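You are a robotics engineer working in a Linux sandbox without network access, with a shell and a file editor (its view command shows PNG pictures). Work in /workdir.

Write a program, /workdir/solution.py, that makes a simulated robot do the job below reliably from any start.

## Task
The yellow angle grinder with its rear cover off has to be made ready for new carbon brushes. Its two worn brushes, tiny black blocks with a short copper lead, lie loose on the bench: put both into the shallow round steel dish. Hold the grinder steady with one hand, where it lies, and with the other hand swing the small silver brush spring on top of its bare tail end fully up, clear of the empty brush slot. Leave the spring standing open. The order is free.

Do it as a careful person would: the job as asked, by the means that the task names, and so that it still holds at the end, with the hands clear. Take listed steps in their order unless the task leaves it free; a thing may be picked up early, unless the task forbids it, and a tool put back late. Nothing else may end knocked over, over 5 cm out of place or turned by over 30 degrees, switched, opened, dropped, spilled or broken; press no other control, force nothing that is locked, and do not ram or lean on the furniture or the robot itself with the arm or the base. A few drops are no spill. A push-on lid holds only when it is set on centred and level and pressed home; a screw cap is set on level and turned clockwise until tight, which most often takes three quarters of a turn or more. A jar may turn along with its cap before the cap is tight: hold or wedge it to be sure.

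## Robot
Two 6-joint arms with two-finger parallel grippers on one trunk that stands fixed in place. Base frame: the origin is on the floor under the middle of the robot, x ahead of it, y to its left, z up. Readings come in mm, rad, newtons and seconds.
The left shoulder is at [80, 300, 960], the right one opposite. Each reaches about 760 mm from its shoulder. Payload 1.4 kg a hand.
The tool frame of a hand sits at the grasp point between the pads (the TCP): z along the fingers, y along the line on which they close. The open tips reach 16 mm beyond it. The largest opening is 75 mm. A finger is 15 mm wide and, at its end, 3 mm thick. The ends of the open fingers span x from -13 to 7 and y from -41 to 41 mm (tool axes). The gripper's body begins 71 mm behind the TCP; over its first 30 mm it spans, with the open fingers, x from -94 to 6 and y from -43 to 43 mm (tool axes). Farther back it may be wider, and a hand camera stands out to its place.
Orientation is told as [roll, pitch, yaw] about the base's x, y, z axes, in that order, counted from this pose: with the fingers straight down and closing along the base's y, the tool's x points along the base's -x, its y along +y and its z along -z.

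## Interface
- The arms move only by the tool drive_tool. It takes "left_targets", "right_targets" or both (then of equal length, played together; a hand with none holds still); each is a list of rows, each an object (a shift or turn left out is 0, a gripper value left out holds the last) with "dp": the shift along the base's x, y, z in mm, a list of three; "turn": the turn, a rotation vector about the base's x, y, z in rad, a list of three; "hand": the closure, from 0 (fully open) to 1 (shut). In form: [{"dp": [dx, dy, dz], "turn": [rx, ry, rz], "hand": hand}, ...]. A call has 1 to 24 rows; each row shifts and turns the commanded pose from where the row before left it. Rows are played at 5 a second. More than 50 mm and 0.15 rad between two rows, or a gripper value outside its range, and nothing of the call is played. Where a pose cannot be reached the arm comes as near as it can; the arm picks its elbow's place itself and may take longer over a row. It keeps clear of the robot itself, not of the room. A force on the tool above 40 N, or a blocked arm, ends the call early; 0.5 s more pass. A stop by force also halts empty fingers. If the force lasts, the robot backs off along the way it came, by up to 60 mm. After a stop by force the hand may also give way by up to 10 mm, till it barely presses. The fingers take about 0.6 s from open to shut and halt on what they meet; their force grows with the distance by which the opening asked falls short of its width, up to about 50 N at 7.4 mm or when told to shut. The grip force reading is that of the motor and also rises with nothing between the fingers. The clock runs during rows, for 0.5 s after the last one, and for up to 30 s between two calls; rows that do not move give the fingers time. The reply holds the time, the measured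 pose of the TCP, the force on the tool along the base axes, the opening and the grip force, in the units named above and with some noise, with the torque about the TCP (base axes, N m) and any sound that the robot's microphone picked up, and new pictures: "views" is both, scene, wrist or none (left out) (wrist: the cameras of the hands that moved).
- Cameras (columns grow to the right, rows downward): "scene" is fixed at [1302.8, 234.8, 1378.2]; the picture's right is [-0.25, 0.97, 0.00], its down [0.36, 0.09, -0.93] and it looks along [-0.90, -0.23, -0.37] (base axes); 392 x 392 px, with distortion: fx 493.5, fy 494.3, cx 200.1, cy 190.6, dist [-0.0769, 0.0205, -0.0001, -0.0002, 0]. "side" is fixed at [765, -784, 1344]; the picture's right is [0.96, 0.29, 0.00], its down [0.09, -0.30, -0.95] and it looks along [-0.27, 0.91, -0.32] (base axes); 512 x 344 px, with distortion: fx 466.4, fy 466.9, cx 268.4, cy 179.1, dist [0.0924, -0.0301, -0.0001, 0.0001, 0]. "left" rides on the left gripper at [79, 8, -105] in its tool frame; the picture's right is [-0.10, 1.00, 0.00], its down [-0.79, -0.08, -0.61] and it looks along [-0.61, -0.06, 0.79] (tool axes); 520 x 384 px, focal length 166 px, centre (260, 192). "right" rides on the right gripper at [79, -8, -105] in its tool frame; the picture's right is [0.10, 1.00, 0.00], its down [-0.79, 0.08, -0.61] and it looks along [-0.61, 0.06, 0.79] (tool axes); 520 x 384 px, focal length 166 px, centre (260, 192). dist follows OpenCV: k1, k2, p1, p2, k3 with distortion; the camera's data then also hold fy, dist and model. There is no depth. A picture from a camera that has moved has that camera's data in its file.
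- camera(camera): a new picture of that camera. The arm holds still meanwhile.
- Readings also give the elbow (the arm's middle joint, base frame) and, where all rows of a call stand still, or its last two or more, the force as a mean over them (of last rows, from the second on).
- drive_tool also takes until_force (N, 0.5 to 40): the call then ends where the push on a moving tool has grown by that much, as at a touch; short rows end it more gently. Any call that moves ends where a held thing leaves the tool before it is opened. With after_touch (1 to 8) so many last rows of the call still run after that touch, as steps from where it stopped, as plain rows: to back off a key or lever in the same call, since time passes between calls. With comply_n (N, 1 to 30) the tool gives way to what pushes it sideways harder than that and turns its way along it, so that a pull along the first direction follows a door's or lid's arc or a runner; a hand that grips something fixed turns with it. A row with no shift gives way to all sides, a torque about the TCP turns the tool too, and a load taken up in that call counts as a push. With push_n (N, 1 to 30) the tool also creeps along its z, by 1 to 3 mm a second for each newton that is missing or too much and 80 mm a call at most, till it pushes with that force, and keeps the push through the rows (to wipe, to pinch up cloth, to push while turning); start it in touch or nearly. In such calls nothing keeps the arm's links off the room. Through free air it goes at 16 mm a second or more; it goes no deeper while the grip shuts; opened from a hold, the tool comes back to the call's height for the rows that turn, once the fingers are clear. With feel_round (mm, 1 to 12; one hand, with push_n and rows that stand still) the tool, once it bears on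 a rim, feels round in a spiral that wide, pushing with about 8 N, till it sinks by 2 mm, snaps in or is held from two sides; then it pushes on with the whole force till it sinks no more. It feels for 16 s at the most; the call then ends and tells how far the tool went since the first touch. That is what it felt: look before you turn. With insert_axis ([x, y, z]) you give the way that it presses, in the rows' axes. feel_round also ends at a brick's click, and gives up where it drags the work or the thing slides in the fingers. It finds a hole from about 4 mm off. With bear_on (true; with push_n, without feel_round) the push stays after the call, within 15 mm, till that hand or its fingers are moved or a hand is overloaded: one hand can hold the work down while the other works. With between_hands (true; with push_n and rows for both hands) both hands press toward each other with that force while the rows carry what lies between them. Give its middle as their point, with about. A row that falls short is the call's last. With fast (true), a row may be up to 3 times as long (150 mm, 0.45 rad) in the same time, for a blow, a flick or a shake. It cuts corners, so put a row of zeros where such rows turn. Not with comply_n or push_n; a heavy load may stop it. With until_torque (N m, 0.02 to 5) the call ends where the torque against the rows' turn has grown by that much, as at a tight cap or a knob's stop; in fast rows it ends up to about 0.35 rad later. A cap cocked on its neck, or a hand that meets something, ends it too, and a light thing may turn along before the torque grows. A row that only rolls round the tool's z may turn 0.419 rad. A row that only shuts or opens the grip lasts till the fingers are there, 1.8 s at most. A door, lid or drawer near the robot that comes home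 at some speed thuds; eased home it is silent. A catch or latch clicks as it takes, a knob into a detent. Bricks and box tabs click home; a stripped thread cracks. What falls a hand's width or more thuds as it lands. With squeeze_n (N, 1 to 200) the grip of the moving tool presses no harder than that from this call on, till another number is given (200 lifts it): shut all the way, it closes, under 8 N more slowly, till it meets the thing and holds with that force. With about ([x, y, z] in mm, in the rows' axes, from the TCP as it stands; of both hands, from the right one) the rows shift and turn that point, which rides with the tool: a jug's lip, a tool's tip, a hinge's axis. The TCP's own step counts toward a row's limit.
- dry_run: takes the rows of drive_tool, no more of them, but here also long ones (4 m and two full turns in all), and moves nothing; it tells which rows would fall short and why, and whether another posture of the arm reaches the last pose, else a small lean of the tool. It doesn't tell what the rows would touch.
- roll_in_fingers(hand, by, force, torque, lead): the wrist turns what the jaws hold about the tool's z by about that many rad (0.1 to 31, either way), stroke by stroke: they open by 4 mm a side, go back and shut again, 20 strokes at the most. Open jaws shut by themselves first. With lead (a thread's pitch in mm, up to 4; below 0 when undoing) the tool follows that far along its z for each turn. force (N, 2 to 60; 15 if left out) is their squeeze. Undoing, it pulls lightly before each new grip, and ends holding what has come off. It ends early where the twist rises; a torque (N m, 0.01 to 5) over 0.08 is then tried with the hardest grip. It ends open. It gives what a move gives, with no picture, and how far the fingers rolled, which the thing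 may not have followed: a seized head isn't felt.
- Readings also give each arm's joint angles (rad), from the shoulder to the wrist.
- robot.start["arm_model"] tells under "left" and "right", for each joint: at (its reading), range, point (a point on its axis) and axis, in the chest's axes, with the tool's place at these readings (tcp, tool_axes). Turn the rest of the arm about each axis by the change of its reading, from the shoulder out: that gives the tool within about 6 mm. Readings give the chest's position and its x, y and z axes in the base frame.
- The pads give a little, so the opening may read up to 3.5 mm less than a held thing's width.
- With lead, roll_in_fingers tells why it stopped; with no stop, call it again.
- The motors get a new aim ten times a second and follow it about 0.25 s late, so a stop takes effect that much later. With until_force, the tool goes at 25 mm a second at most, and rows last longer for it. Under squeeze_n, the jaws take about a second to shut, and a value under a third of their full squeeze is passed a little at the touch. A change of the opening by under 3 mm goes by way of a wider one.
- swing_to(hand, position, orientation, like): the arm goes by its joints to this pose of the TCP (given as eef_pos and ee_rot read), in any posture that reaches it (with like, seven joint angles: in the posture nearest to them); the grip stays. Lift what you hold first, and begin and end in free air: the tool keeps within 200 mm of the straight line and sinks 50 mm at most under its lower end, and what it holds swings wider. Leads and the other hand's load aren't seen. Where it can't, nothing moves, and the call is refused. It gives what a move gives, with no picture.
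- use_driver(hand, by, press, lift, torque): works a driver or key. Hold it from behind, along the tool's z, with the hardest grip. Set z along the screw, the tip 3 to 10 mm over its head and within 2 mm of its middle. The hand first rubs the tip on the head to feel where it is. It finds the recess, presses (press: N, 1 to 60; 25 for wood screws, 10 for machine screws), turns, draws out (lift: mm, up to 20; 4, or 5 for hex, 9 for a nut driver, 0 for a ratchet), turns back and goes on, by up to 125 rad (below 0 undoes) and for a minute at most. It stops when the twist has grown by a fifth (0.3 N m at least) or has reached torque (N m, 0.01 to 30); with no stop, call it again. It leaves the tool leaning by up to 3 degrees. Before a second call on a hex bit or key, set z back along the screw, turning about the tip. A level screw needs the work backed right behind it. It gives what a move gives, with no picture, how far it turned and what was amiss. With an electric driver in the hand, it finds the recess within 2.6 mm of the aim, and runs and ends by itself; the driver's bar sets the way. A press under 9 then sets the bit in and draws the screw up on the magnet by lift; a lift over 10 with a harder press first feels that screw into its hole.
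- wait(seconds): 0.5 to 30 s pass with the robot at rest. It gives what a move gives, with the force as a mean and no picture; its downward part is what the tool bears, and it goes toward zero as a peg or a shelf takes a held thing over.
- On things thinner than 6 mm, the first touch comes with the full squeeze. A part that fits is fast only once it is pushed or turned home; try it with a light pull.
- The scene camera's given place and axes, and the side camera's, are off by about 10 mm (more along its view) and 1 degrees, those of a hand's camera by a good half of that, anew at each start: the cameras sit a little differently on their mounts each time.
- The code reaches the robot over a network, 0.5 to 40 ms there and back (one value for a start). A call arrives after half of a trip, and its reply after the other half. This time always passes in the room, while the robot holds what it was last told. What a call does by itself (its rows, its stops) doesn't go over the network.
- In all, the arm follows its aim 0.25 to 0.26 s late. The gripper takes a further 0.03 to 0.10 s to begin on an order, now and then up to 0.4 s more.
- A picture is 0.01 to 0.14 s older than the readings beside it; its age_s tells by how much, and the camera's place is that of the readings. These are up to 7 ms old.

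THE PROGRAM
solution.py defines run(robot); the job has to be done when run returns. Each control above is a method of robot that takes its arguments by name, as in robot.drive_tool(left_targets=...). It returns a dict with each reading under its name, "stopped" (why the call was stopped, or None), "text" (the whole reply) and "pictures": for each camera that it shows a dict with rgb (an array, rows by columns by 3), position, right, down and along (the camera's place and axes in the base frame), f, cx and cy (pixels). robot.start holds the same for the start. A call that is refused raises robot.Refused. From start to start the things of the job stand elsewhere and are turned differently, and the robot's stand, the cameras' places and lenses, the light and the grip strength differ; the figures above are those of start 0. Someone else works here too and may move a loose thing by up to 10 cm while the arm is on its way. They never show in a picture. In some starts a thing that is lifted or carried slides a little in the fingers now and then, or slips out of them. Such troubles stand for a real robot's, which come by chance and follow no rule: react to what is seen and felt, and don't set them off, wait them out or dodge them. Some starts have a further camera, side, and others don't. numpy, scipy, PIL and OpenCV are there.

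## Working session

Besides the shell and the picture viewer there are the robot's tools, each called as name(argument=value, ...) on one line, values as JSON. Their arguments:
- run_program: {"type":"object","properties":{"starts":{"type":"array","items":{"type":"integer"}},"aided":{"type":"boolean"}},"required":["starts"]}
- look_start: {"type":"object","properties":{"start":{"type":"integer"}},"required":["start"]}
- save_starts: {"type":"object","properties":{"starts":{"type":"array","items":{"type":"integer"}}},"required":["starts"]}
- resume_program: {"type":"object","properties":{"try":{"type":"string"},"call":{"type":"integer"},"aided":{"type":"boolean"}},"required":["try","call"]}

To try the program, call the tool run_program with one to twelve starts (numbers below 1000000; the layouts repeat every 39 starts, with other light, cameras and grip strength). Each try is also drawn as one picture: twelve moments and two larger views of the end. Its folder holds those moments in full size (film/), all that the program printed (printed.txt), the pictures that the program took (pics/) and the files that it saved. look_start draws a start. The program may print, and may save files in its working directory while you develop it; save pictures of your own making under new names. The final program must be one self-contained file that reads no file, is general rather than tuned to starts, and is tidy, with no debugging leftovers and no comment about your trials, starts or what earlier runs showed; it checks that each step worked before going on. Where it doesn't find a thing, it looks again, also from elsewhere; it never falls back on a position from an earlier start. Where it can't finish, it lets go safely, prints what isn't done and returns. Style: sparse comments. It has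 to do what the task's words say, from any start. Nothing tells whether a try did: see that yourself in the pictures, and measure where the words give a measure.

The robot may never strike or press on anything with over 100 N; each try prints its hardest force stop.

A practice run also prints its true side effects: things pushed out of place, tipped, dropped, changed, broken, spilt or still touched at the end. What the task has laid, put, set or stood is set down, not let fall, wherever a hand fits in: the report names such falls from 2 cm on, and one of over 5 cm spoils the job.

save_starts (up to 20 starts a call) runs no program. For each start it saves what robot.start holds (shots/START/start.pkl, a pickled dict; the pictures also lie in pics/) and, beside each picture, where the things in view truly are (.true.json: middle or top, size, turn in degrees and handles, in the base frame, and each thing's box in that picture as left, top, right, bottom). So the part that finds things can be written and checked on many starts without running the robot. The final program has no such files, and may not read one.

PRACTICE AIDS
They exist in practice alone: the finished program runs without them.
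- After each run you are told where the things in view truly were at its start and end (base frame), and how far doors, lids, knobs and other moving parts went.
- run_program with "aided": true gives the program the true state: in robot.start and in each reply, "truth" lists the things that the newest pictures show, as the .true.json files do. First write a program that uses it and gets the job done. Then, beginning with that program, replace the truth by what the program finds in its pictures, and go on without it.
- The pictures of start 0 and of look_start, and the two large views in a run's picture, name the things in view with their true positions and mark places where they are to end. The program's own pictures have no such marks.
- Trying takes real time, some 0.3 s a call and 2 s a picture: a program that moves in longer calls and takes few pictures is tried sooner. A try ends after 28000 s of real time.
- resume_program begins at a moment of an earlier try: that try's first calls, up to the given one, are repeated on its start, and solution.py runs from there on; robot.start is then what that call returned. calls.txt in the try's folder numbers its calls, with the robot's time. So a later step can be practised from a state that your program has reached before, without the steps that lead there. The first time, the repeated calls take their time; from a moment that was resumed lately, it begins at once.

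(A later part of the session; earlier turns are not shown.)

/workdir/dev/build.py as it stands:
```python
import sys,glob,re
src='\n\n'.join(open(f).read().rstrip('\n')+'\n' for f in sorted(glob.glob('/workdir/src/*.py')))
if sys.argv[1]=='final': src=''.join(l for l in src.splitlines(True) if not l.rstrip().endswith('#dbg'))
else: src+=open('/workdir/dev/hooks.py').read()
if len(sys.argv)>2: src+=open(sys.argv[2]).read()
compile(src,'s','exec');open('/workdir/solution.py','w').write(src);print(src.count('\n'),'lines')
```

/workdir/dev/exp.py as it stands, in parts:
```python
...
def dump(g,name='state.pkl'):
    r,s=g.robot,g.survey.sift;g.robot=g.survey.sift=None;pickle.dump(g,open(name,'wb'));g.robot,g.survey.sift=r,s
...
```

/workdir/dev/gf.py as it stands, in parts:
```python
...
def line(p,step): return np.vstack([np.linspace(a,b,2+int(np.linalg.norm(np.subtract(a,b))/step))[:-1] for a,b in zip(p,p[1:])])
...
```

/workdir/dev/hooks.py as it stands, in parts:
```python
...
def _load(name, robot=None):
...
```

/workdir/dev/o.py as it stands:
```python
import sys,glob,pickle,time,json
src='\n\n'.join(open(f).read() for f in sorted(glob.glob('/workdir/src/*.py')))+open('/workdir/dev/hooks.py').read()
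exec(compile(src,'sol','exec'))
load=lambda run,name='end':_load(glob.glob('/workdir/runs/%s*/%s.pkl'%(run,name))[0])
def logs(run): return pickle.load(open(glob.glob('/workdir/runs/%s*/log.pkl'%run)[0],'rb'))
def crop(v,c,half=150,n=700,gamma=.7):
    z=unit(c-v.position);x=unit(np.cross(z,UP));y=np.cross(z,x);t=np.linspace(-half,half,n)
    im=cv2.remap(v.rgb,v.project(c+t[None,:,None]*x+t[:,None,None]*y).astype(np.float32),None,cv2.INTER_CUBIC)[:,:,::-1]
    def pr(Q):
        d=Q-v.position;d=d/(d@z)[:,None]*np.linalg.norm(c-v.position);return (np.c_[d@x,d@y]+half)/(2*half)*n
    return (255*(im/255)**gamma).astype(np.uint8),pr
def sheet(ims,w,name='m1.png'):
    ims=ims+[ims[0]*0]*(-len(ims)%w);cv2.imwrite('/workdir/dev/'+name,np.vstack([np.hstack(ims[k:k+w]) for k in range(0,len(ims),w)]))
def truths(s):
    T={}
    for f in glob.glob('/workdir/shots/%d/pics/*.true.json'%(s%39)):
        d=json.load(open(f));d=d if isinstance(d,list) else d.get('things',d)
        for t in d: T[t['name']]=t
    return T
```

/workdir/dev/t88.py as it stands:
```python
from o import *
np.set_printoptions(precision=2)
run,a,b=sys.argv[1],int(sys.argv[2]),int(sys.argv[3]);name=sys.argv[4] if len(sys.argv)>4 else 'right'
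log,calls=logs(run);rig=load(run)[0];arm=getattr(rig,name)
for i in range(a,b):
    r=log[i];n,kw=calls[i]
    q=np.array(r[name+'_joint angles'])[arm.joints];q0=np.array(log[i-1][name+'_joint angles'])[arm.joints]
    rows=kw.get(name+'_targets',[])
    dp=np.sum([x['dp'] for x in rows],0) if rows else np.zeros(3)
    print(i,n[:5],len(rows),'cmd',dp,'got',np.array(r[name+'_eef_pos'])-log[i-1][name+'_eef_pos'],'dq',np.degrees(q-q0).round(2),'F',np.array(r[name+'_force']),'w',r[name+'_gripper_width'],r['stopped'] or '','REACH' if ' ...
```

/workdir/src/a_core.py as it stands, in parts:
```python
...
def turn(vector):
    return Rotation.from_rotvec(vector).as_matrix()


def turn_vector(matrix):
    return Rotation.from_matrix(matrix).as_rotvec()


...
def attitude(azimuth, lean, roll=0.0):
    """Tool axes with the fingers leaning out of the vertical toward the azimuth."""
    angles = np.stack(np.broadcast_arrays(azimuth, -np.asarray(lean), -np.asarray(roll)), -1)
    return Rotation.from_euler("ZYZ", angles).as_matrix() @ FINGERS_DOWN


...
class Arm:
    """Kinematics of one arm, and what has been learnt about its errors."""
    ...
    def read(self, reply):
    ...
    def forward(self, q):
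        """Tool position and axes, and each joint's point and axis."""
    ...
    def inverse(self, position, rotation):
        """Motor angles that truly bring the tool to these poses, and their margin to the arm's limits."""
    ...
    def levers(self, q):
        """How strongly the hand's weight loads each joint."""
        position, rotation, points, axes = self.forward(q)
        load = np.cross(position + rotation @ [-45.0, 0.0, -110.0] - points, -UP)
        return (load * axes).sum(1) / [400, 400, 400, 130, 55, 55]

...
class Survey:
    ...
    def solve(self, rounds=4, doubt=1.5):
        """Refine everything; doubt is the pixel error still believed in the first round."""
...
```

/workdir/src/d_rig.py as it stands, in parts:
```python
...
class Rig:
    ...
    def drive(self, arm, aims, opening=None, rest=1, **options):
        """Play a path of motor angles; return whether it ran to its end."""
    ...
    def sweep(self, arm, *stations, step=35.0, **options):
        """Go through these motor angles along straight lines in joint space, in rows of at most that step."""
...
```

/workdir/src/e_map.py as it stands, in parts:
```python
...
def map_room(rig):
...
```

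```bash
cd /workdir/dev; python - <<'E'
s=open('t88.py').read()
s=s.replace("for i in range(a,b):","for i in range(1,len(log)):\n    if name+'_joint angles' not in log[i]: log[i]={**log[i-1],**log[i]}\nfor i in range(a,b):")
open('t88.py','w').write(s)
E
python t88.py 034_start138 131 141; echo; python t88.py 034_start138 157 172; echo;  python t88.py 034_start143 103 110
```

```text
131 drive 24 cmd [-12.22 -21.95 -72.77] got [-16.3 -18.8 -66.8] dq [  -1.43   -7.22   15.3     7.62  -30.88 -166.16] F [2.6 0.4 0.1] w 15.3  
132 drive 2 cmd [-2.36  6.36  3.73] got [-1.3  5.2  7.3] dq [ -0.06  -0.4    0.63   0.8   -2.41 -14.04] F [11.2  4.1  0.9] w 15.3  
133 drive 10 cmd [  7.81   2.34 -85.18] got [  5.    2.8 -66.4] dq [ 0.    4.93  0.69 -0.29 -0.4   0.23] F [-4.  -1.2  0.3] w 15.3  
134 camer 0 cmd [0. 0. 0.] got [0. 0. 0.] dq [0. 0. 0. 0. 0. 0.] F [-4.  -1.2  0.3] w 15.3  
135 drive 9 cmd [  6.18  -0.58 -20.85] got [  5.2  -1.1 -25.8] dq [-0.23  3.21 -0.8  -1.55  0.    0.  ] F [-8.3 -2.4 -0.4] w 15.3  
136 drive 2 cmd [ 0.74 -0.52 -3.2 ] got [ 2.  -0.6  0.5] dq [ 0.    0.29 -0.23 -0.69  0.52 -0.11] F [7.2 2.8 1.9] w 15.3  
137 drive 2 cmd [-1.79  4.89 -1.9 ] got [-0.8  2.7 -1.1] dq [ 0.23  0.11  0.11 -0.17  0.    0.  ] F [-0.5 -0.9  1.6] w 15.3  
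138 drive 2 cmd [-1.19  2.84 -1.15] got [-1.   1.3 -5.3] dq [ 0.06  0.06  0.8  -0.74  0.    0.  ] F [-4.6 -1.8  0.5] w 15.3  
139 drive 2 cmd [0.08 0.35 2.5 ] got [-0.6  0.4 -0.1] dq [ 0.   -0.06  0.    0.4  -0.11  0.  ] F [-14.8  -5.   -0.3] w 15.3  
140 drive 2 cmd [0.49 0.07 2.6 ] got [1.6 0.3 9. ] dq [ 0.    0.   -1.32  0.4  -0.11  0.  ] F [ 0.   0.1 -0.4] w 15.3  

157 camer 0 cmd [0. 0. 0.] got [0. 0. 0.] dq [0. 0. 0. 0. 0. 0.] F [-1.5 -0.7  1.4] w 14.0  
158 drive 10 cmd [  5.81   0.31 -20.28] got [  4.1   0.3 -27.4] dq [ 0.    2.98 -0.57 -1.2   0.    0.  ] F [-7.1 -2.4  0. ] w 12.6  
159 drive 2 cmd [ 0.87 -0.48 -3.9 ] got [2.7 0.3 1.3] dq [ 0.    0.63 -0.4  -1.32  0.23  0.  ] F [-2.5 -0.4  2.4] w 12.6  
160 drive 2 cmd [-0.57  0.49 -2.26] got [-0.3  0.5 -2.4] dq [ 0.    0.    0.4  -0.52  0.    0.  ] F [2.8 1.4 1.1] w 12.6  
161 camer 0 cmd [0. 0. 0.] got [0. 0. 0.] dq [0. 0. 0. 0. 0. 0.] F [2.8 1.4 1.1] w 12.6  
162 drive 7 cmd [ 7.76 10.62 -2.21] got [ 9.3  5.3 -0.9] dq [  0.23   5.16 -10.6    6.19   0.06   0.4 ] F [-10.6  -4.2   0.7] w 12.6  
163 drive 2 cmd [-1.05  3.06 -3.99] got [0.4 0.5 0. ] dq [ 0.11  0.34 -0.52  0.23  0.   -0.11] F [ 0.4 -1.1  2.7] w 12.5  
164 drive 2 cmd [-1.42  2.85 -3.29] got [1.7 1.5 1.1] dq [ 0.    0.17  0.52 -2.12 -0.06  0.29] F [7.9 0.5 4.5] w 12.4  
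165 drive 2 cmd [-2.97  2.55 -3.96] got [-1.2  0.4 -3. ] dq [ 0.   -0.17  0.52  0.34 -0.11  0.34] F [ 3.7 -1.3  2.5] w 12.4  
166 drive 2 cmd [-1.72  1.47 -1.95] got [-4.   2.3 -6.5] dq [ 0.29 -0.23  0.34  1.55  0.17 -0.63] F [-9.7 -4.4 -0.5] w 12.5  
167 drive 2 cmd [1.58 0.13 3.69] got [-0.8  1.8  0.3] dq [ 0.17  0.   -0.29  0.4   0.    0.  ] F [-6.7 -3.1  0.7] w 12.5  
168 drive 3 cmd [ 3.27 -5.81  2.49] got [ 0.8 -0.5 -0.1] dq [-0.06  0.11  0.11 -0.4   0.    0.  ] F [-9.9 -4.3 -0.4] w 12.6  
169 drive 7 cmd [0 0 0] got [-0.8 -0.6 -6.3] dq [ 0.    0.4  -0.11  0.63  0.   -0.11] F [-10.3  -4.6   0. ] w 0.0  
170 drive 4 cmd [0 0 0] got [3.  1.1 7.1] dq [ 0.    0.17 -0.4  -1.49  0.    0.11] F [ 2.2 -0.1  1.1] w 13.0  
171 drive 10 cmd [-11.12 -17.47  52.57] got [-13.2 -14.3  28. ] dq [-0.92 -8.08  8.71  0.   -0.57 -0.69] F [8.5 2.9 0.7] w 13.0  

103 drive 4 cmd [-67.92 -26.06 -23.99] got [-65.5 -24.1 -25.4] dq [ -5.04  -8.71  10.83  13.81 -17.88  -7.51] F [15.1  3.4  3.8] w 16.1  
104 drive 3 cmd [  0.32   0.06 -11.27] got [-2.2 -0.4 -3.6] dq [0.   0.   0.29 0.4  0.11 0.  ] F [-3.9  0.1 -1.8] w 16.1  
105 camer 0 cmd [0. 0. 0.] got [0. 0. 0.] dq [0. 0. 0. 0. 0. 0.] F [-3.9  0.1 -1.8] w 16.1  
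106 drive 8 cmd [  4.77  -2.42 -25.31] got [  5.   -3.7 -18.6] dq [-0.46  1.09  2.29 -2.98 -0.11  0.  ] F [-1.4  0.7  1.1] w 16.1  
107 drive 2 cmd [ 0.7   1.05 -1.95] got [ 0.9  0.6 -1.4] dq [ 0.06  0.23  0.   -0.23  0.    0.  ] F [-0.2 -0.6  1.9] w 16.1  
108 drive 2 cmd [ 0.08  0.85 -0.95] got [-0.4  0.2 -2. ] dq [ 0.    0.    0.52 -0.4   0.    0.  ] F [0.5 0.1 1. ] w 16.1  
109 drive 2 cmd [0.35 0.87 0.46] got [ 0.2  0.9 -5.5] dq [ 0.    0.06  0.86 -0.97 -0.4  -0.11] F [-11.1  -1.1  -3.9] w 16.1  
```

```bash
cd /workdir/dev; cat > t89.py <<'E'
from o import *
import os
rows_=[]
for d in sorted(glob.glob('/workdir/runs/0[23]*_start*')):
    run=os.path.basename(d)
    if run[:3] not in ('028','029','033','034') or not os.path.exists(d+'/log.pkl'): continue
    log,calls=pickle.load(open(d+'/log.pkl','rb'))
    for name in ('right','left'):
        st=log[0];st['pictures']={name:dict(rgb=np.zeros((384,520,3)),f=166,cx=260,cy=192,position=np.zeros(3),right=[1,0,0],down=[0,1,0],along=[0,0,1])}
        arm=Arm(st,name);P,R=arm.forward(arm.q)[:2];aim=arm.q.copy()
        for i in range(1,len(log)):
            if calls[i][0]!='drive_tool': continue
            q0,a0=arm.q.copy(),aim.copy();arm.read(log[i])
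            rows=calls[i][1].get(name+'_targets')
            if not rows: continue
            for r in rows:
                P=P+np.array(r['dp']);R=turn(r.get('turn',[0,0,0]))@R
            if log[i]['stopped'] or 'out of reach' in log[i]['text']:
                P,R=arm.forward(arm.q)[:2];aim=arm.q.copy();continue
            aim=arm.q.copy()
            for _ in range(5):
                p,r,pts,ax=arm.forward(aim)
                J=np.vstack([np.cross(ax,p-pts).T,ax.T*300]);aim=aim+np.linalg.solve(J.T@J+1*np.eye(6),J.T@np.r_[P-p,300*turn_vector(R@r.T)])
            rows_.append((run,name,i,len(rows),q0,a0,aim.copy(),arm.q.copy(),arm.levers(arm.q),log[i]['time_s']))
pickle.dump(rows_,open('moves.pkl','wb'));print(len(rows_))
E
python t89.py; cat > t90.py <<'E'
import pickle,numpy as np
import cv2
M=pickle.load(open('moves.pkl','rb'))
M=[m for m in M if m[1]=='right']
q0,a0,a1,q1=(np.degrees(np.array([m[k] for m in M])) for k in (4,5,6,7));n=np.array([m[3] for m in M])
small=(np.abs(a1-a0).max(1)<3)&(n<=3)&(np.abs(a1-a0).max(1)>0.01)
print(small.sum())
runs=np.unique([m[0] for m in M],return_inverse=True)[1]
col=np.random.default_rng(1).integers(0,220,(50,3))
ims=[]
for j in range(6):
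    im=np.full((480,480,3),255,np.uint8)
    for t in np.arange(-2,2.1,.5):
        c=(0,0,0) if t==0 else (220,220,220);k=int(240+t*120);cv2.line(im,(k,0),(k,480),c);cv2.line(im,(0,k),(480,k),c)
    for x,y,r in zip((a1-q0)[small,j],(q1-q0)[small,j],runs[small]): cv2.circle(im,(int(240+x*120),int(240-y*120)),2,col[r].tolist(),-1)
    cv2.putText(im,'j%d'%j,(5,20),0,.6,(0,0,0));ims.append(im)
cv2.imwrite('m1.png',np.vstack([np.hstack(ims[:3]),np.hstack(ims[3:])]))
E
python t90.py
```

```text
3919
1071
```

View /workdir/dev/m1.png

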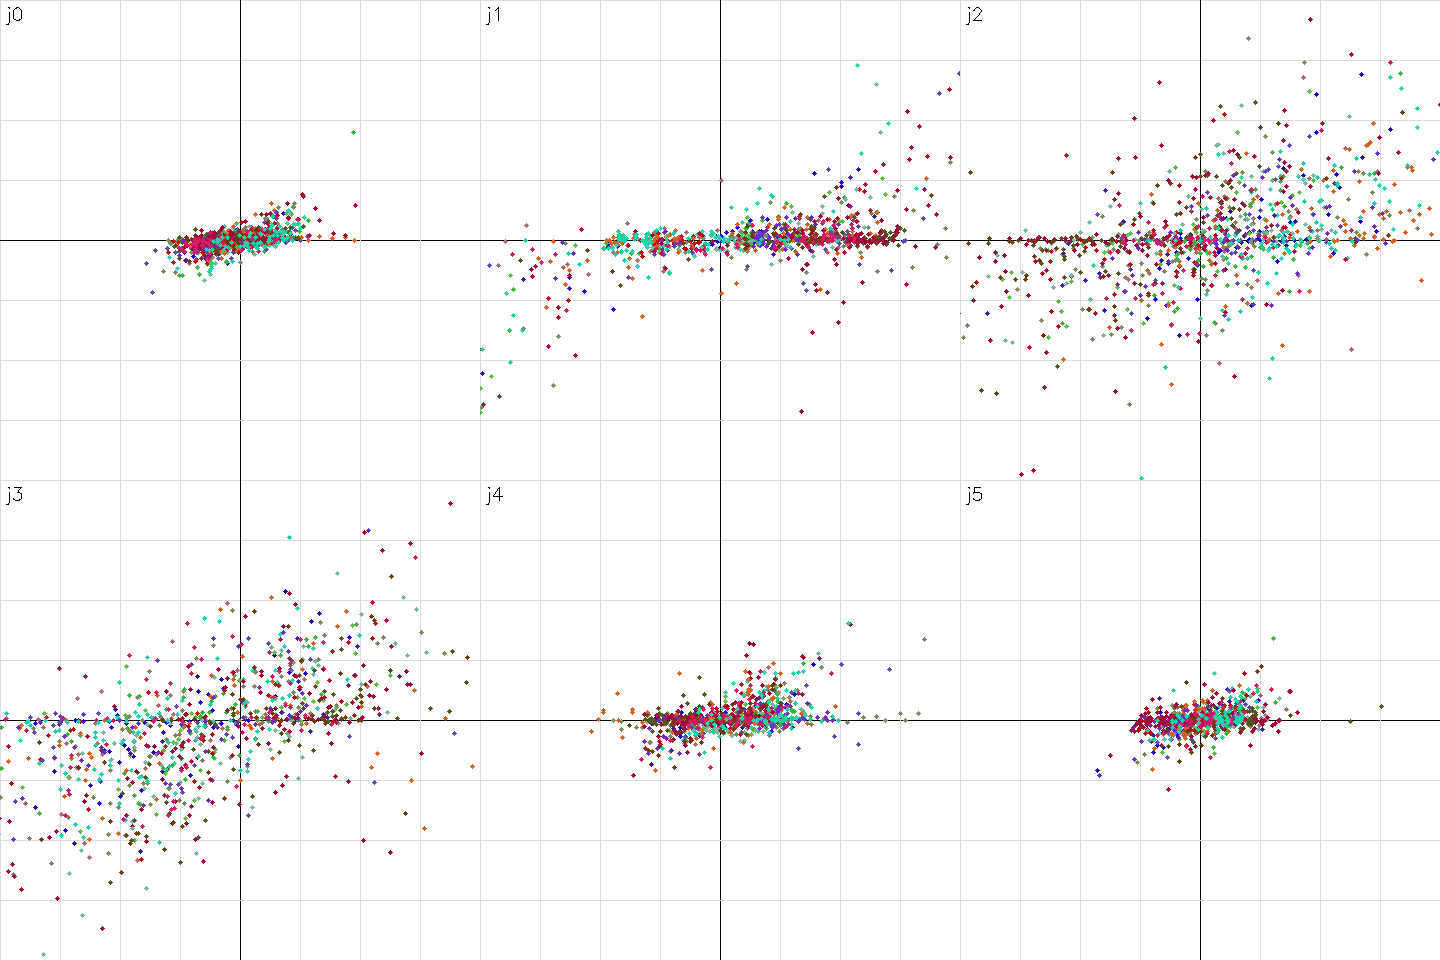

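```bash
cd /workdir/dev; cat > t91.py <<'E'
from o import *
M=pickle.load(open('moves.pkl','rb'))
np.set_printoptions(precision=2)
for run in sorted({m[0] for m in M}):
    log,calls=logs(run);st=log[0];name='right'
    st['pictures']={name:dict(rgb=np.zeros((384,520,3)),f=166,cx=260,cy=192,position=np.zeros(3),right=[1,0,0],down=[0,1,0],along=[0,0,1])}
    arm=Arm(st,name);D=[];F=[]
    for m in M:
        if m[0]==run and m[1]==name and m[3]>=2:
            (p,r),(p2,r2)=arm.forward(m[6])[:2],arm.forward(m[7])[:2]
            D.append(np.r_[p-p2,np.degrees(turn_vector(r@r2.T))]);F.append(log[m[2]][name+'_force'])
    print(run,np.array(st[name+'_eef_pos']),np.degrees(st[name+'_ee_rot']),np.median(D,0),np.median(F,0))
E
python t91.py; sed -n 1,6p ../runs/034_start138/calls.txt | cut -c1-400; python - <<'E'
from o import *
log,calls=logs('034_start138');print(log[139]['text'])
E
```

```text
028_start40 [ 305.7 -300.3  884.5] [-0.29 -0.11  0.46] [-0.01 -0.43  1.87  0.14 -0.39 -0.22] [-0.6 -0.1 -0.1]
028_start41 [ 306.1 -298.6  884.2] [ 0.4  -0.11  0.29] [-0.23 -0.1  -3.35 -0.03  0.15 -0.05] [-1.6 -0.5 -0.3]
029_start42 [ 234.5 -460.5 1034.2] [ 0.23  0.69 -0.4 ] [-0.53 -0.45 -0.95  0.07  0.03  0.  ] [-0.4 -0.2  0.3]
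029_start43 [ 306.  -300.   884.6] [ 0.29 -0.11  0.11] [ 0.4  -0.11 -1.57 -0.03  0.13 -0.06] [-1.7 -0.6 -0.5]
029_start46 [ 306.5 -300.1  884.5] [ 0.4  -0.29  0.  ] [-0.92  0.75 -2.77 -0.04  0.05 -0.1 ] [-1.4 -0.5  0. ]
029_start48 [ 306.  -302.   884.3] [-0.4  -0.11  0.  ] [ 0.96 -0.32 -3.65 -0.03  0.14 -0.  ] [-0.9 -0.3 -0.2]
029_start49 [ 236.6 -462.9 1034.5] [-0.57  0.11 -0.29] [ 0.55 -0.07  2.38  0.11 -0.22  0.1 ] [-0.15 -0.1   0.1 ]
029_start52 [ 396.9 -300.7  884.3] [0.52 0.   0.  ] [ 0.14  0.85 -3.25  0.07  0.24 -0.13] [-0.25 -0.3   0.4 ]
033_start51 [ 236.8 -462.6 1034.6] [-0.4   0.   -0.23] [ 0.19  0.57 -4.86 -0.1  -0.19 -0.03] [-1.1  -0.75  0.2 ]
033_start60 [ 398.5 -300.7  884.7] [ 0.4  -0.34  0.  ] [ 0.63 -0.83 -3.29  0.01  0.3   0.03] [-0.45 -0.3   0.5 ]
033_start77 [ 306.9 -298.   884.2] [ 0.29 -0.29 -0.29] [-0.49 -0.64 -3.87 -0.06  0.09  0.08] [ 0.25 -0.15  0.3 ]
033_start91 [ 396.8 -300.   884.4] [0.52 0.   0.23] [ 0.47  0.43 -5.62 -0.02  0.48 -0.11] [-1.35 -0.6   0.  ]
034_start132 [ 305.5 -302.7  884.2] [-0.52  0.    0.06] [ 0.69 -1.13 -3.77 -0.13  0.12 -0.02] [-0.6  0.   0.4]
034_start138 [ 398.4 -297.7  884.8] [ 0.4  -0.4   0.52] [ 0.5   0.06 -6.87 -0.08  0.44  0.05] [-1.05 -0.45  0.1 ]
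034_start143 [ 306.3 -302.3  884.5] [-0.4  -0.17  0.  ] [ 0.67 -0.04 -1.49  0.01  0.12 -0.11] [-1.5 -0.3 -0.3]
034_start146 [ 306.2 -300.4  884.6] [ 0.4  -0.29  0.  ] [-0.01  0.02 -4.94 -0.02  0.27 -0.07] [-0.9 -0.4 -0.2]
034_start151 [ 305.6 -302.1  884.3] [-0.29  0.    0.11] [-0.7   1.01  0.73 -0.02 -0.38 -0.02] [-0.4 -0.2  0. ]
1 1.2 s drive_tool
2 2.2 s drive_tool
3 3.5 s drive_tool
4 4.7 s drive_tool
5 5.6 s drive_tool
6 7.0 s drive_tool
time_s: 272.9
left_eef_pos: [440.5, 299.3, 1109.4]
left_ee_rot: [-0.698, -0.047, 0.913]
left_force: [0.8, 0.4, -0.7]
left_moment: [0.02, -0.04, -0.02]
left_gripper_width: 75.1
left_finger_force: 0.0
left_joint angles: [-0.288, 0.154, 0.0, 1.321, 1.18, 1.047, 0.74]
left_elbow: [115.6, 317.5, 1220.2]
right_eef_pos: [762.7, -73.3, 964.3]
right_ee_rot: [-1.201, 0.075, 2.231]
right_force: [-14.8, -5.0, -0.3]
right_moment: [0.02, -0.06, 0.03]
right_gripper_width: 15.3
right_finger_force: 0.0
right_joint angles: [0.298, 1.114, 0.0, 0.808, 0.038, 1.262, -1.775]
right_elbow: [303.8, -224.5, 1075.2]
right joints allow a turn about the tool's z of: [0.698, -0.175]
chest position: [-0.2, -0.0, 960.1]
chest axes: [[1.0, 0.0, 0.0], [0.0, 1.0, 0.0], [0.0, 0.0, 1.0]]
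```

```bash
cd /workdir/dev; cat > t92.py <<'E'
from o import *
M=pickle.load(open('moves.pkl','rb'))
np.set_printoptions(precision=2)
OUT={}
for run in sorted({m[0] for m in M}):
    log,calls=logs(run);st=log[0];name='right'
    if any(r['stopped'] for r in log[1:]): stop=min(i for i,r in enumerate(log) if i and r['stopped'])
    else: stop=1e9
    st['pictures']={name:dict(rgb=np.zeros((384,520,3)),f=166,cx=260,cy=192,position=np.zeros(3),right=[1,0,0],down=[0,1,0],along=[0,0,1])}
    arm=Arm(st,name);E=[];T=[];A=[];K=[]
    for k,m in enumerate(M):
        if m[0]==run and m[1]==name and m[3]>=2 and m[2]<stop:
            p,r,pts,ax=arm.forward(m[7]);J=np.vstack([np.cross(ax,p-pts).T,ax.T])
            pa,ra,pts,ax=arm.forward(m[6]);Ja=np.vstack([np.cross(ax,pa-pts).T,ax.T])
            rep=log[m[2]];T.append(J.T@np.r_[np.array(rep[name+'_force'])/1000,rep[name+'_moment']]);E.append(m[6]-m[7])
            A.append(np.linalg.inv(Ja)@np.block([[np.eye(3),np.zeros((3,3))],[np.zeros((3,3)),ra]]));K.append(k)
    E,T,A=map(np.array,(E,T,A))
    def res(x): return np.degrees(E+A@np.r_[x[:3],np.radians(x[3:6])]+T*x[6:12]/100).ravel()
    f=least_squares(res,np.zeros(12),loss='soft_l1',f_scale=.1)
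    print(run,len(E),f.x[:6],'kp',(100/f.x[6:]).round(0),'res',np.median(np.abs(f.fun.reshape(-1,6)),0)*1.5)
    OUT[run]=K,A@np.r_[f.x[:3],np.radians(f.x[3:6])],T
pickle.dump(OUT,open('off.pkl','wb'))
E
python t92.py
```

```text
028_start40 139 [ 0.19  0.4   0.28 -0.02 -0.   -0.22] kp [  415.   136.  1227.   573.   422. -2564.] res [0.2  0.84 0.67 0.79 0.33 0.31]
028_start41 165 [-0.16 -0.16  0.72  0.08  0.01 -0.02] kp [ 350.  216.  705. 4419.  196.  172.] res [0.17 0.79 0.52 0.55 0.38 0.26]
029_start42 135 [ 0.61  0.44  0.26 -0.01  0.1   0.  ] kp [ 316.  154.  584. -807. 1211.  969.] res [0.27 0.63 0.58 0.46 0.28 0.23]
029_start43 152 [-0.67  0.06  0.57 -0.02 -0.09 -0.09] kp [  543.   722.   505. -2021.  -343.   245.] res [0.12 0.78 0.51 0.44 0.3  0.24]
029_start46 143 [ 0.52 -1.13  0.77  0.03  0.04 -0.04] kp [    324.     142.     808. -471047.     293.     317.] res [0.18 0.77 0.38 0.43 0.41 0.2 ]
029_start48 182 [-1.81  0.17  2.02  0.08 -0.01  0.01] kp [ 498.  181.  506. -724.  106. -486.] res [0.18 0.66 0.53 0.45 0.33 0.19]
029_start49 136 [-0.59  0.22 -0.47  0.07 -0.06  0.18] kp [  673.  -325.   916. -1771.   182.   290.] res [0.21 0.94 0.47 0.43 0.28 0.32]
029_start52 152 [-0.02 -1.12 -0.1  -0.08  0.06 -0.17] kp [ 685.  146.  185. 2169.  217.  177.] res [0.18 0.72 0.74 0.6  0.26 0.16]
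033_start51 96 [-0.17 -0.58  0.78  0.11 -0.03 -0.06] kp [ 211.   94. 1260.  506.  116.  104.] res [0.25 0.77 0.41 0.81 0.51 0.2 ]
033_start60 52 [-1.17  0.9  -0.38  0.03  0.03  0.01] kp [-7024.   223.   423.  -919.  1424.  4133.] res [0.17 1.06 0.57 0.47 0.25 0.2 ]
033_start77 210 [-0.15  1.03  0.7   0.09 -0.14  0.01] kp [  408.   147.   248.  -376. -1142.   162.] res [0.21 0.89 0.63 0.77 0.38 0.17]
033_start91 94 [-0.33 -0.61  0.42  0.02 -0.11 -0.02] kp [  563.   124.   590.  6211. -3457.   144.] res [0.24 0.88 0.53 0.31 0.44 0.28]
034_start132 141 [-0.21  0.87  0.54 -0.08  0.08  0.09] kp [ 863.  185.  261. -383.  174.  202.] res [0.19 0.87 0.5  0.52 0.4  0.19]
034_start138 196 [-0.47 -0.12  0.62 -0.06  0.05 -0.19] kp [ 377.   91.  243. -849.  299.  366.] res [0.2  0.82 0.61 0.49 0.33 0.28]
034_start143 145 [-1.22 -0.33  0.49 -0.21  0.07 -0.09] kp [  410.   285.   416. -1019.  -195.   250.] res [0.16 0.74 0.48 0.53 0.39 0.16]
034_start146 200 [-0.35 -0.14  0.98 -0.15 -0.08 -0.07] kp [ 402.   92.  564. -818.  328.  166.] res [0.25 0.81 0.43 0.44 0.35 0.17]
034_start151 183 [ 0.82 -0.87 -0.54  0.15 -0.02  0.01] kp [ 490.  233.  478. -825.  709.  850.] res [0.18 0.89 0.59 0.63 0.37 0.26]
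```

```bash
cd /workdir/dev; cat > t93.py <<'E'
import pickle,sys,numpy as np
np.set_printoptions(precision=2,suppress=True,linewidth=200,sign=' ',floatmode='fixed')
M=pickle.load(open('moves.pkl','rb'))
for m in M:
    if m[0]==sys.argv[1] and m[1]=='right' and int(sys.argv[2])<=m[2]<int(sys.argv[3]):
        q0,a0,a1,q1=np.degrees(m[4:8])
        print(m[2],m[3],'daim',(a1-a0)[:5],'dq',(q1-q0)[:5],'err',(a1-q1)[:5],'q2 %.0f'%q1[2])
E
python t93.py 034_start143 103 111; echo; python t93.py 034_start138 133 142; echo;python t93.py 034_start151 166 182
```

```text
103 4 daim [ -5.20  -9.46  11.64  14.21 -18.14] dq [ -5.01  -8.71  10.90  13.87 -17.90] err [-0.13 -0.59 -0.39  0.84 -0.09] q2 48
104 3 daim [-0.00  1.15 -0.00  0.00 -0.00] dq [ 0.04  0.08  0.30  0.39  0.13] err [-0.17  0.47 -0.69  0.45 -0.22] q2 48
106 8 daim [-0.37  1.22  3.36 -4.03 -0.19] dq [-0.47  1.07  2.24 -3.04 -0.07] err [-0.07  0.62  0.44 -0.55 -0.33] q2 50
107 2 daim [ 0.07  0.05  0.41 -0.61 -0.05] dq [ 0.03  0.21 -0.02 -0.25 -0.04] err [-0.03  0.46  0.87 -0.90 -0.34] q2 50
108 2 daim [ 0.07  0.02  0.18 -0.23 -0.03] dq [ 0.02 -0.06  0.51 -0.36 -0.01] err [ 0.01  0.54  0.54 -0.77 -0.36] q2 51
109 2 daim [ 0.07 -0.00 -0.04 -0.09 -0.02] dq [-0.02  0.13  0.94 -0.95 -0.39] err [ 0.11  0.41 -0.44  0.08  0.01] q2 52
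110 9 daim [ 0.04 -1.38 -7.21  7.70  0.55] dq [ 0.05 -0.16 -7.22  7.51  0.12] err [ 0.09 -0.81 -0.43  0.27  0.44] q2 44

133 10 daim [-0.00  6.88  0.00 -0.00 -0.00] dq [ 0.02  4.99  0.66 -0.28 -0.34] err [-0.24  0.87 -0.15  0.32 -0.29] q2 46
135 9 daim [-0.20  3.06 -1.21 -1.79 -0.07] dq [-0.21  3.09 -0.77 -1.55 -0.05] err [-0.23  0.84 -0.60  0.08 -0.30] q2 46
136 2 daim [ 0.07  0.15  0.81 -1.38  0.52] dq [ 0.03  0.35 -0.25 -0.68  0.53] err [-0.19  0.65  0.46 -0.61 -0.32] q2 45
137 2 daim [ 0.41  0.04  0.24 -0.16  0.03] dq [ 0.21  0.08  0.11 -0.21 -0.04] err [ 0.01  0.61  0.59 -0.57 -0.25] q2 45
138 2 daim [ 0.23  0.01  0.10  0.04 -0.01] dq [ 0.12  0.08  0.83 -0.68  0.01] err [ 0.12  0.54 -0.14  0.14 -0.27] q2 46
139 2 daim [ 0.00 -0.07 -0.34  0.33 -0.10] dq [ 0.02 -0.08 -0.04  0.36 -0.11] err [ 0.11  0.54 -0.44  0.11 -0.26] q2 46
140 2 daim [-0.01 -0.04 -0.26  0.01 -0.04] dq [-0.03 -0.01 -1.26  0.44 -0.08] err [ 0.13  0.52  0.56 -0.32 -0.22] q2 45
141 7 daim [-0.73 -4.01 -1.22  5.04 -0.73] dq [-0.38 -2.47 -0.54  4.21 -0.42] err [-0.23 -1.01 -0.12  0.52 -0.53] q2 44

167 5 daim [ 1.76  1.71 -0.78 -1.10  0.83] dq [ 1.52  2.44 -1.53 -0.36  0.57] err [ 0.30  0.09  0.44 -0.65  0.45] q2 51
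168 5 daim [ 0.29 -1.81  3.78 -2.90  0.08] dq [ 0.19 -0.45  3.18 -2.71  0.01] err [ 0.39 -1.27  1.04 -0.84  0.52] q2 54
169 2 daim [ 0.11  0.00  0.08  0.06 -0.02] dq [ 0.10 -0.12  0.62 -0.51  0.03] err [ 0.41 -1.15  0.49 -0.26  0.47] q2 55
170 2 daim [ 0.03 -0.02 -0.44  0.53 -0.08] dq [-0.01 -0.21  0.26  0.16 -0.04] err [ 0.45 -0.96 -0.21  0.11  0.43] q2 55
171 2 daim [ 0.04 -0.00 -0.08 -0.35 -0.02] dq [ 0.14 -0.07 -1.06  0.13  0.15] err [ 0.35 -0.89  0.78 -0.37  0.26] q2 54
172 2 daim [ 0.04  0.06  0.64 -0.47  0.22] dq [ 0.02  0.01  0.55 -0.11  0.18] err [ 0.37 -0.84  0.86 -0.74  0.30] q2 54
173 2 daim [ 0.05  0.03  0.26 -0.24  0.08] dq [ 0.06  0.02  0.06 -0.17 -0.01] err [ 0.37 -0.83  1.06 -0.80  0.39] q2 54
174 2 daim [-0.00  0.02  0.21 -0.14  0.08] dq [-0.00  0.01 -0.01 -0.01  0.00] err [ 0.37 -0.82  1.28 -0.94  0.47] q2 54
175 2 daim [-0.00  0.02  0.21 -0.14  0.08] dq [-0.01 -0.01  0.45 -0.38  0.02] err [ 0.37 -0.79  1.04 -0.70  0.53] q2 55
176 2 daim [-0.05  0.01  0.04 -0.32  0.06] dq [-0.02  0.01 -0.03  0.02  0.00] err [ 0.35 -0.79  1.11 -1.04  0.59] q2 55
177 2 daim [-0.05  0.01  0.04 -0.33  0.06] dq [ 0.07 -0.09  0.47 -0.87  0.40] err [ 0.23 -0.69  0.68 -0.50  0.26] q2 55
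178 2 daim [-0.05  0.00 -0.08 -0.24  0.02] dq [-0.02  0.01 -0.03  0.02 -0.01] err [ 0.20 -0.70  0.64 -0.76  0.29] q2 55
179 2 daim [-0.05  0.00 -0.07 -0.24  0.03] dq [-0.03  0.05 -0.36  0.31  0.00] err [ 0.18 -0.74  0.93 -1.31  0.31] q2 55
180 2 daim [-0.04  0.02  0.07 -0.36  0.07] dq [-0.06 -0.10  0.32 -0.36 -0.00] err [ 0.19 -0.63  0.68 -1.31  0.38] q2 55
181 2 daim [-0.05  0.01  0.02 -0.31  0.06] dq [-0.07 -0.01 -0.02 -0.00  0.01] err [ 0.22 -0.61  0.71 -1.62  0.43] q2 55
```

```bash
cd /workdir; cat > dev/x_fine.py <<'E'
def run(robot):
    rig=_load('/workdir/runs/034_start143/map_room.pkl',robot);arm=rig.right
    np.set_printoptions(precision=2,sign=' ',floatmode='fixed')
    q=arm.inverse(np.array([660,-200,1000.]),attitude(0.2,0.7,0.3))[0]
    rig.sweep(arm,q,rest=3);out=[]
    def go(tag,dq,n,**kw):
        for _ in range(n):
            rig.drive(arm,[arm.aim+np.radians(dq)] if dq is not None else [],**kw)
            out.append((tag,np.degrees(arm.aim-q),np.degrees(arm.q-q),arm.force,rig.reply['time_s']))
    e=np.eye(6)
    go('zero',None,6);go('tiny',1e-3*e[0],6)
    for j,s,n in ((2,.1,25),(2,-.1,35),(2,.1,10),(3,.15,20),(3,-.15,30),(3,.15,10),(1,.15,20),(1,-.15,35),(1,.15,15)):
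        go('j%d'%j,s*e[j],n)
    go('zero',None,6)
    _pk.dump(out,open('fine.pkl','wb'));print(np.degrees(q))
E
python dev/build.py dev dev/x_fine.py
```

```text
1613 lines
```

resume_program(try="034_start143", call=42)

```text
start 143: the program ran to its end; ended at 270 s after 219 calls; force stops 0; side effects: none; picture: runs/035_start143/film.png
truly, at the start (base frame, mm): worn carbon brush middle [649.0, -204.0, 927.0], turned 34.0 degrees; steel parts dish middle [665.0, -70.0, 941.0], turned -90.0 degrees; used carbon brush middle [650.0, -226.0, 927.0], turned -90.0 degrees; angle grinder middle [531.0, 32.0, 959.0], turned 0.0 degrees; solder spool middle [509.0, 292.0, 938.0], turned -90.0 degrees; cross-head screwdriver middle [519.0, -213.0, 928.0], turned -66.0 degrees; rear cover middle [530.0, -391.0, 950.0], turned 1.0 degrees; guard clamp lever middle [509.0, 171.0, 955.0], turned to -0.0 degrees (shut 0.0, open 70.0); side handle middle [464.0, 510.0, 941.0], turned 172.0 degrees; flange nut middle [530.0, 148.0, 933.0], turned -90.0 degrees; worn grinding disc middle [530.0, 148.0, 938.0], turned -90.0 degrees; grinder spindle middle [530.0, 147.0, 940.0], turned to 0.0 degrees (shut 0.0, open 360.0); soldering gun middle [587.0, 507.0, 936.0], turned -103.0 degrees; disc guard middle [540.0, 119.0, 940.0], turned to -0.0 degrees (shut -40.0, open 40.0); spindle lock button middle [520.0, 107.0, 1002.0], slid to -0.0 (shut 0.0, open 4.0); tape measure middle [635.0, 281.0, 937.0], turned -87.0 degrees
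truly, at the end (base frame, mm): worn carbon brush middle [649.0, -204.0, 927.0], turned 34.0 degrees; steel parts dish middle [665.0, -70.0, 941.0], turned -90.0 degrees; used carbon brush middle [650.0, -226.0, 927.0], turned -90.0 degrees; angle grinder middle [531.0, 32.0, 959.0], turned 0.0 degrees; grinder plug middle [740.0, -259.0, 933.0], turned -70.0 degrees; cross-head screwdriver middle [519.0, -213.0, 928.0], turned -66.0 degrees; solder spool middle [509.0, 292.0, 938.0], turned -90.0 degrees; combination pliers handle middle [753.0, -366.0, 929.0], turned to 0.0 degrees (shut 0.0, open 32.0); guard clamp lever middle [509.0, 171.0, 955.0], turned to -0.0 degrees (shut 0.0, open 70.0); rear cover middle [530.0, -391.0, 950.0], turned 1.0 degrees; pin spanner middle [819.0, -93.0, 924.0], turned -84.0 degrees; combination pliers middle [768.0, -393.0, 929.0], turned 178.0 degrees; spindle lock button middle [520.0, 107.0, 1002.0], slid to -0.0 (shut 0.0, open 4.0); grinder spindle middle [530.0, 147.0, 940.0], turned to 0.0 degrees (shut 0.0, open 360.0); grinder switch middle [565.0, 21.0, 963.0], slid to -0.0 (shut 0.0, open 12.0); worn grinding disc middle [530.0, 148.0, 938.0], turned -90.0 degrees
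truly, parts that move: guard clamp lever turns from 0 (shut) to 70 (open) degrees: -0 at the start, -0 to -0 on the way, -0 at the end; grinder spindle turns from 0 (shut) to 360 (open) degrees: 0 at the start, 0 to 0 on the way, 0 at the end; disc guard turns from -40 (shut) to 40 (open) degrees: -0 at the start, -0 to -0 on the way, -0 at the end; spindle lock button slides from 0 (shut) to 4 (open) mm: -0 at the start, -0 to -0 on the way, -0 at the end; grinder switch slides from 0 (shut) to 12 (open) mm: -0 at the start, -0 to -0 on the way, -0 at the end; brush box flap turns from 0 (shut) to 130 (open) degrees: -0 at the start, -0 to -0 on the way, -0 at the end; combination pliers handle turns from 0 (shut) to 32 (open) degrees: 0 at the start, 0 to 0 on the way, 0 at the end
[  7.34  61.40  13.48  64.65  88.37  14.62]
```

```bash
cd /workdir/dev; ls ../runs/035_start143; cat > t94.py <<'E'
import pickle,sys,numpy as np,cv2
O=pickle.load(open(sys.argv[1],'rb'))
A=np.array([o[1] for o in O]);Q=np.array([o[2] for o in O]);n=len(O)
ims=[]
for j in range(5):
    im=np.full((200,1400,3),255,np.uint8);s=40
    for t in range(-2,3): cv2.line(im,(0,100-t*s),(1400,100-t*s),(210,210,210))
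    for D,c in ((A,(255,0,0)),(Q,(0,0,255))):
        cv2.polylines(im,[np.c_[np.arange(n)*1390/n,100-D[:,j]*s].astype(np.int32)],False,c,1,cv2.LINE_AA)
    cv2.putText(im,'j%d'%j,(5,20),0,.6,(0,0,0));im[-1]=0;ims.append(im)
cv2.imwrite('m1.png',np.vstack(ims))
E
python t94.py ../runs/035_start143/fine.pkl
```

```text
calls.txt
film
film.png
fine.pkl
pics
printed.txt
solution.py
```

View /workdir/dev/m1.png

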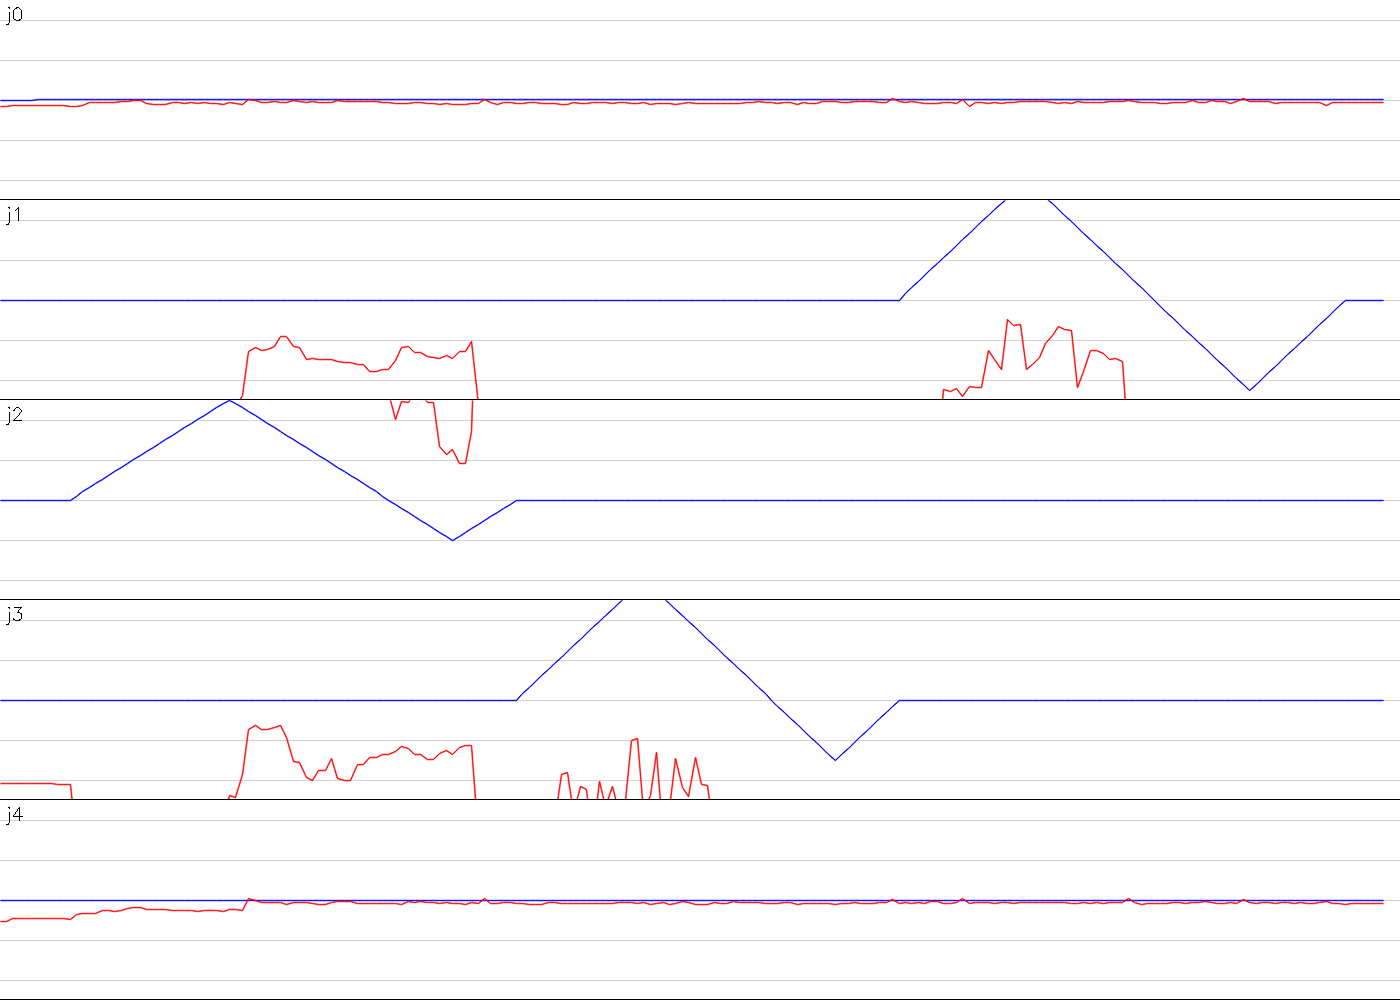

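```bash
cd /workdir; sed -i 's/np.array(\[660,-200,1000.\]),attitude(0.2,0.7,0.3)/np.array([650,-200,975.]),attitude(0.2,0.82,0.3)/' dev/x_fine.py; cd dev; python - <<'E'
from o import *
rig=load('034_start143','map_room');arm=rig.right
print(np.degrees(arm.inverse(np.array([650,-200,975.]),attitude(0.2,0.82,0.3))[0]))
E
cd ..; python dev/build.py dev dev/x_fine.py
```

```text
[ 7.4 42.8 56.4 33.4 88.1 14.9]
1613 lines
```

resume_program(try="034_start143", call=42)

```text
start 143: the program ran to its end; ended at 268 s after 219 calls; force stops 0; side effects: none; picture: runs/036_start143/film.png
truly, at the start (base frame, mm): worn carbon brush middle [649.0, -204.0, 927.0], turned 34.0 degrees; steel parts dish middle [665.0, -70.0, 941.0], turned -90.0 degrees; used carbon brush middle [650.0, -226.0, 927.0], turned -90.0 degrees; angle grinder middle [531.0, 32.0, 959.0], turned 0.0 degrees; solder spool middle [509.0, 292.0, 938.0], turned -90.0 degrees; cross-head screwdriver middle [519.0, -213.0, 928.0], turned -66.0 degrees; rear cover middle [530.0, -391.0, 950.0], turned 1.0 degrees; guard clamp lever middle [509.0, 171.0, 955.0], turned to -0.0 degrees (shut 0.0, open 70.0); side handle middle [464.0, 510.0, 941.0], turned 172.0 degrees; flange nut middle [530.0, 148.0, 933.0], turned -90.0 degrees; worn grinding disc middle [530.0, 148.0, 938.0], turned -90.0 degrees; grinder spindle middle [530.0, 147.0, 940.0], turned to 0.0 degrees (shut 0.0, open 360.0); soldering gun middle [587.0, 507.0, 936.0], turned -103.0 degrees; disc guard middle [540.0, 119.0, 940.0], turned to -0.0 degrees (shut -40.0, open 40.0); spindle lock button middle [520.0, 107.0, 1002.0], slid to -0.0 (shut 0.0, open 4.0); tape measure middle [635.0, 281.0, 937.0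], turned -87.0 degrees
truly, at the end (base frame, mm): worn carbon brush middle [649.0, -204.0, 927.0], turned 34.0 degrees; steel parts dish middle [665.0, -70.0, 941.0], turned -90.0 degrees; used carbon brush middle [650.0, -226.0, 927.0], turned -90.0 degrees; angle grinder middle [531.0, 32.0, 959.0], turned 0.0 degrees; solder offcut middle [576.0, -161.0, 921.0], turned -90.0 degrees; grinder plug middle [740.0, -259.0, 933.0], turned -70.0 degrees; cross-head screwdriver middle [519.0, -213.0, 928.0], turned -66.0 degrees; solder spool middle [509.0, 292.0, 938.0], turned -90.0 degrees; combination pliers handle middle [753.0, -366.0, 929.0], turned to 0.0 degrees (shut 0.0, open 32.0); pin spanner middle [819.0, -93.0, 924.0], turned -84.0 degrees; guard clamp lever middle [509.0, 171.0, 955.0], turned to -0.0 degrees (shut 0.0, open 70.0); rear cover middle [530.0, -391.0, 950.0], turned 1.0 degrees; combination pliers middle [768.0, -393.0, 929.0], turned 178.0 degrees; spindle lock button middle [520.0, 107.0, 1002.0], slid to -0.0 (shut 0.0, open 4.0); tape lock slider middle [599.0, 284.0, 937.0], slid to 0.0 (shut 0.0, open 6.0); grinder switch middle [565.0, 21.0, 963.0], slid to -0.0 (shut 0.0, open 12.0)
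truly, parts that move: guard clamp lever turns from 0 (shut) to 70 (open) degrees: -0 at the start, -0 to -0 on the way, -0 at the end; grinder spindle turns from 0 (shut) to 360 (open) degrees: 0 at the start, 0 to 0 on the way, 0 at the end; disc guard turns from -40 (shut) to 40 (open) degrees: -0 at the start, -0 to -0 on the way, -0 at the end; spindle lock button slides from 0 (shut) to 4 (open) mm: -0 at the start, -0 to -0 on the way, -0 at the end; tape lock slider slides from 0 (shut) to 6 (open) mm: 0 at the start, 0 to 0 on the way, 0 at the end; combination pliers handle turns from 0 (shut) to 32 (open) degrees: 0 at the start, 0 to 0 on the way, 0 at the end; grinder switch slides from 0 (shut) to 12 (open) mm: -0 at the start, -0 to -0 on the way, -0 at the end
[  7.36  42.85  56.39  33.37  88.07  14.94]
```

```bash
cd /workdir/dev; python t94.py ../runs/036_start143/fine.pkl
```

```text
(no output)
```

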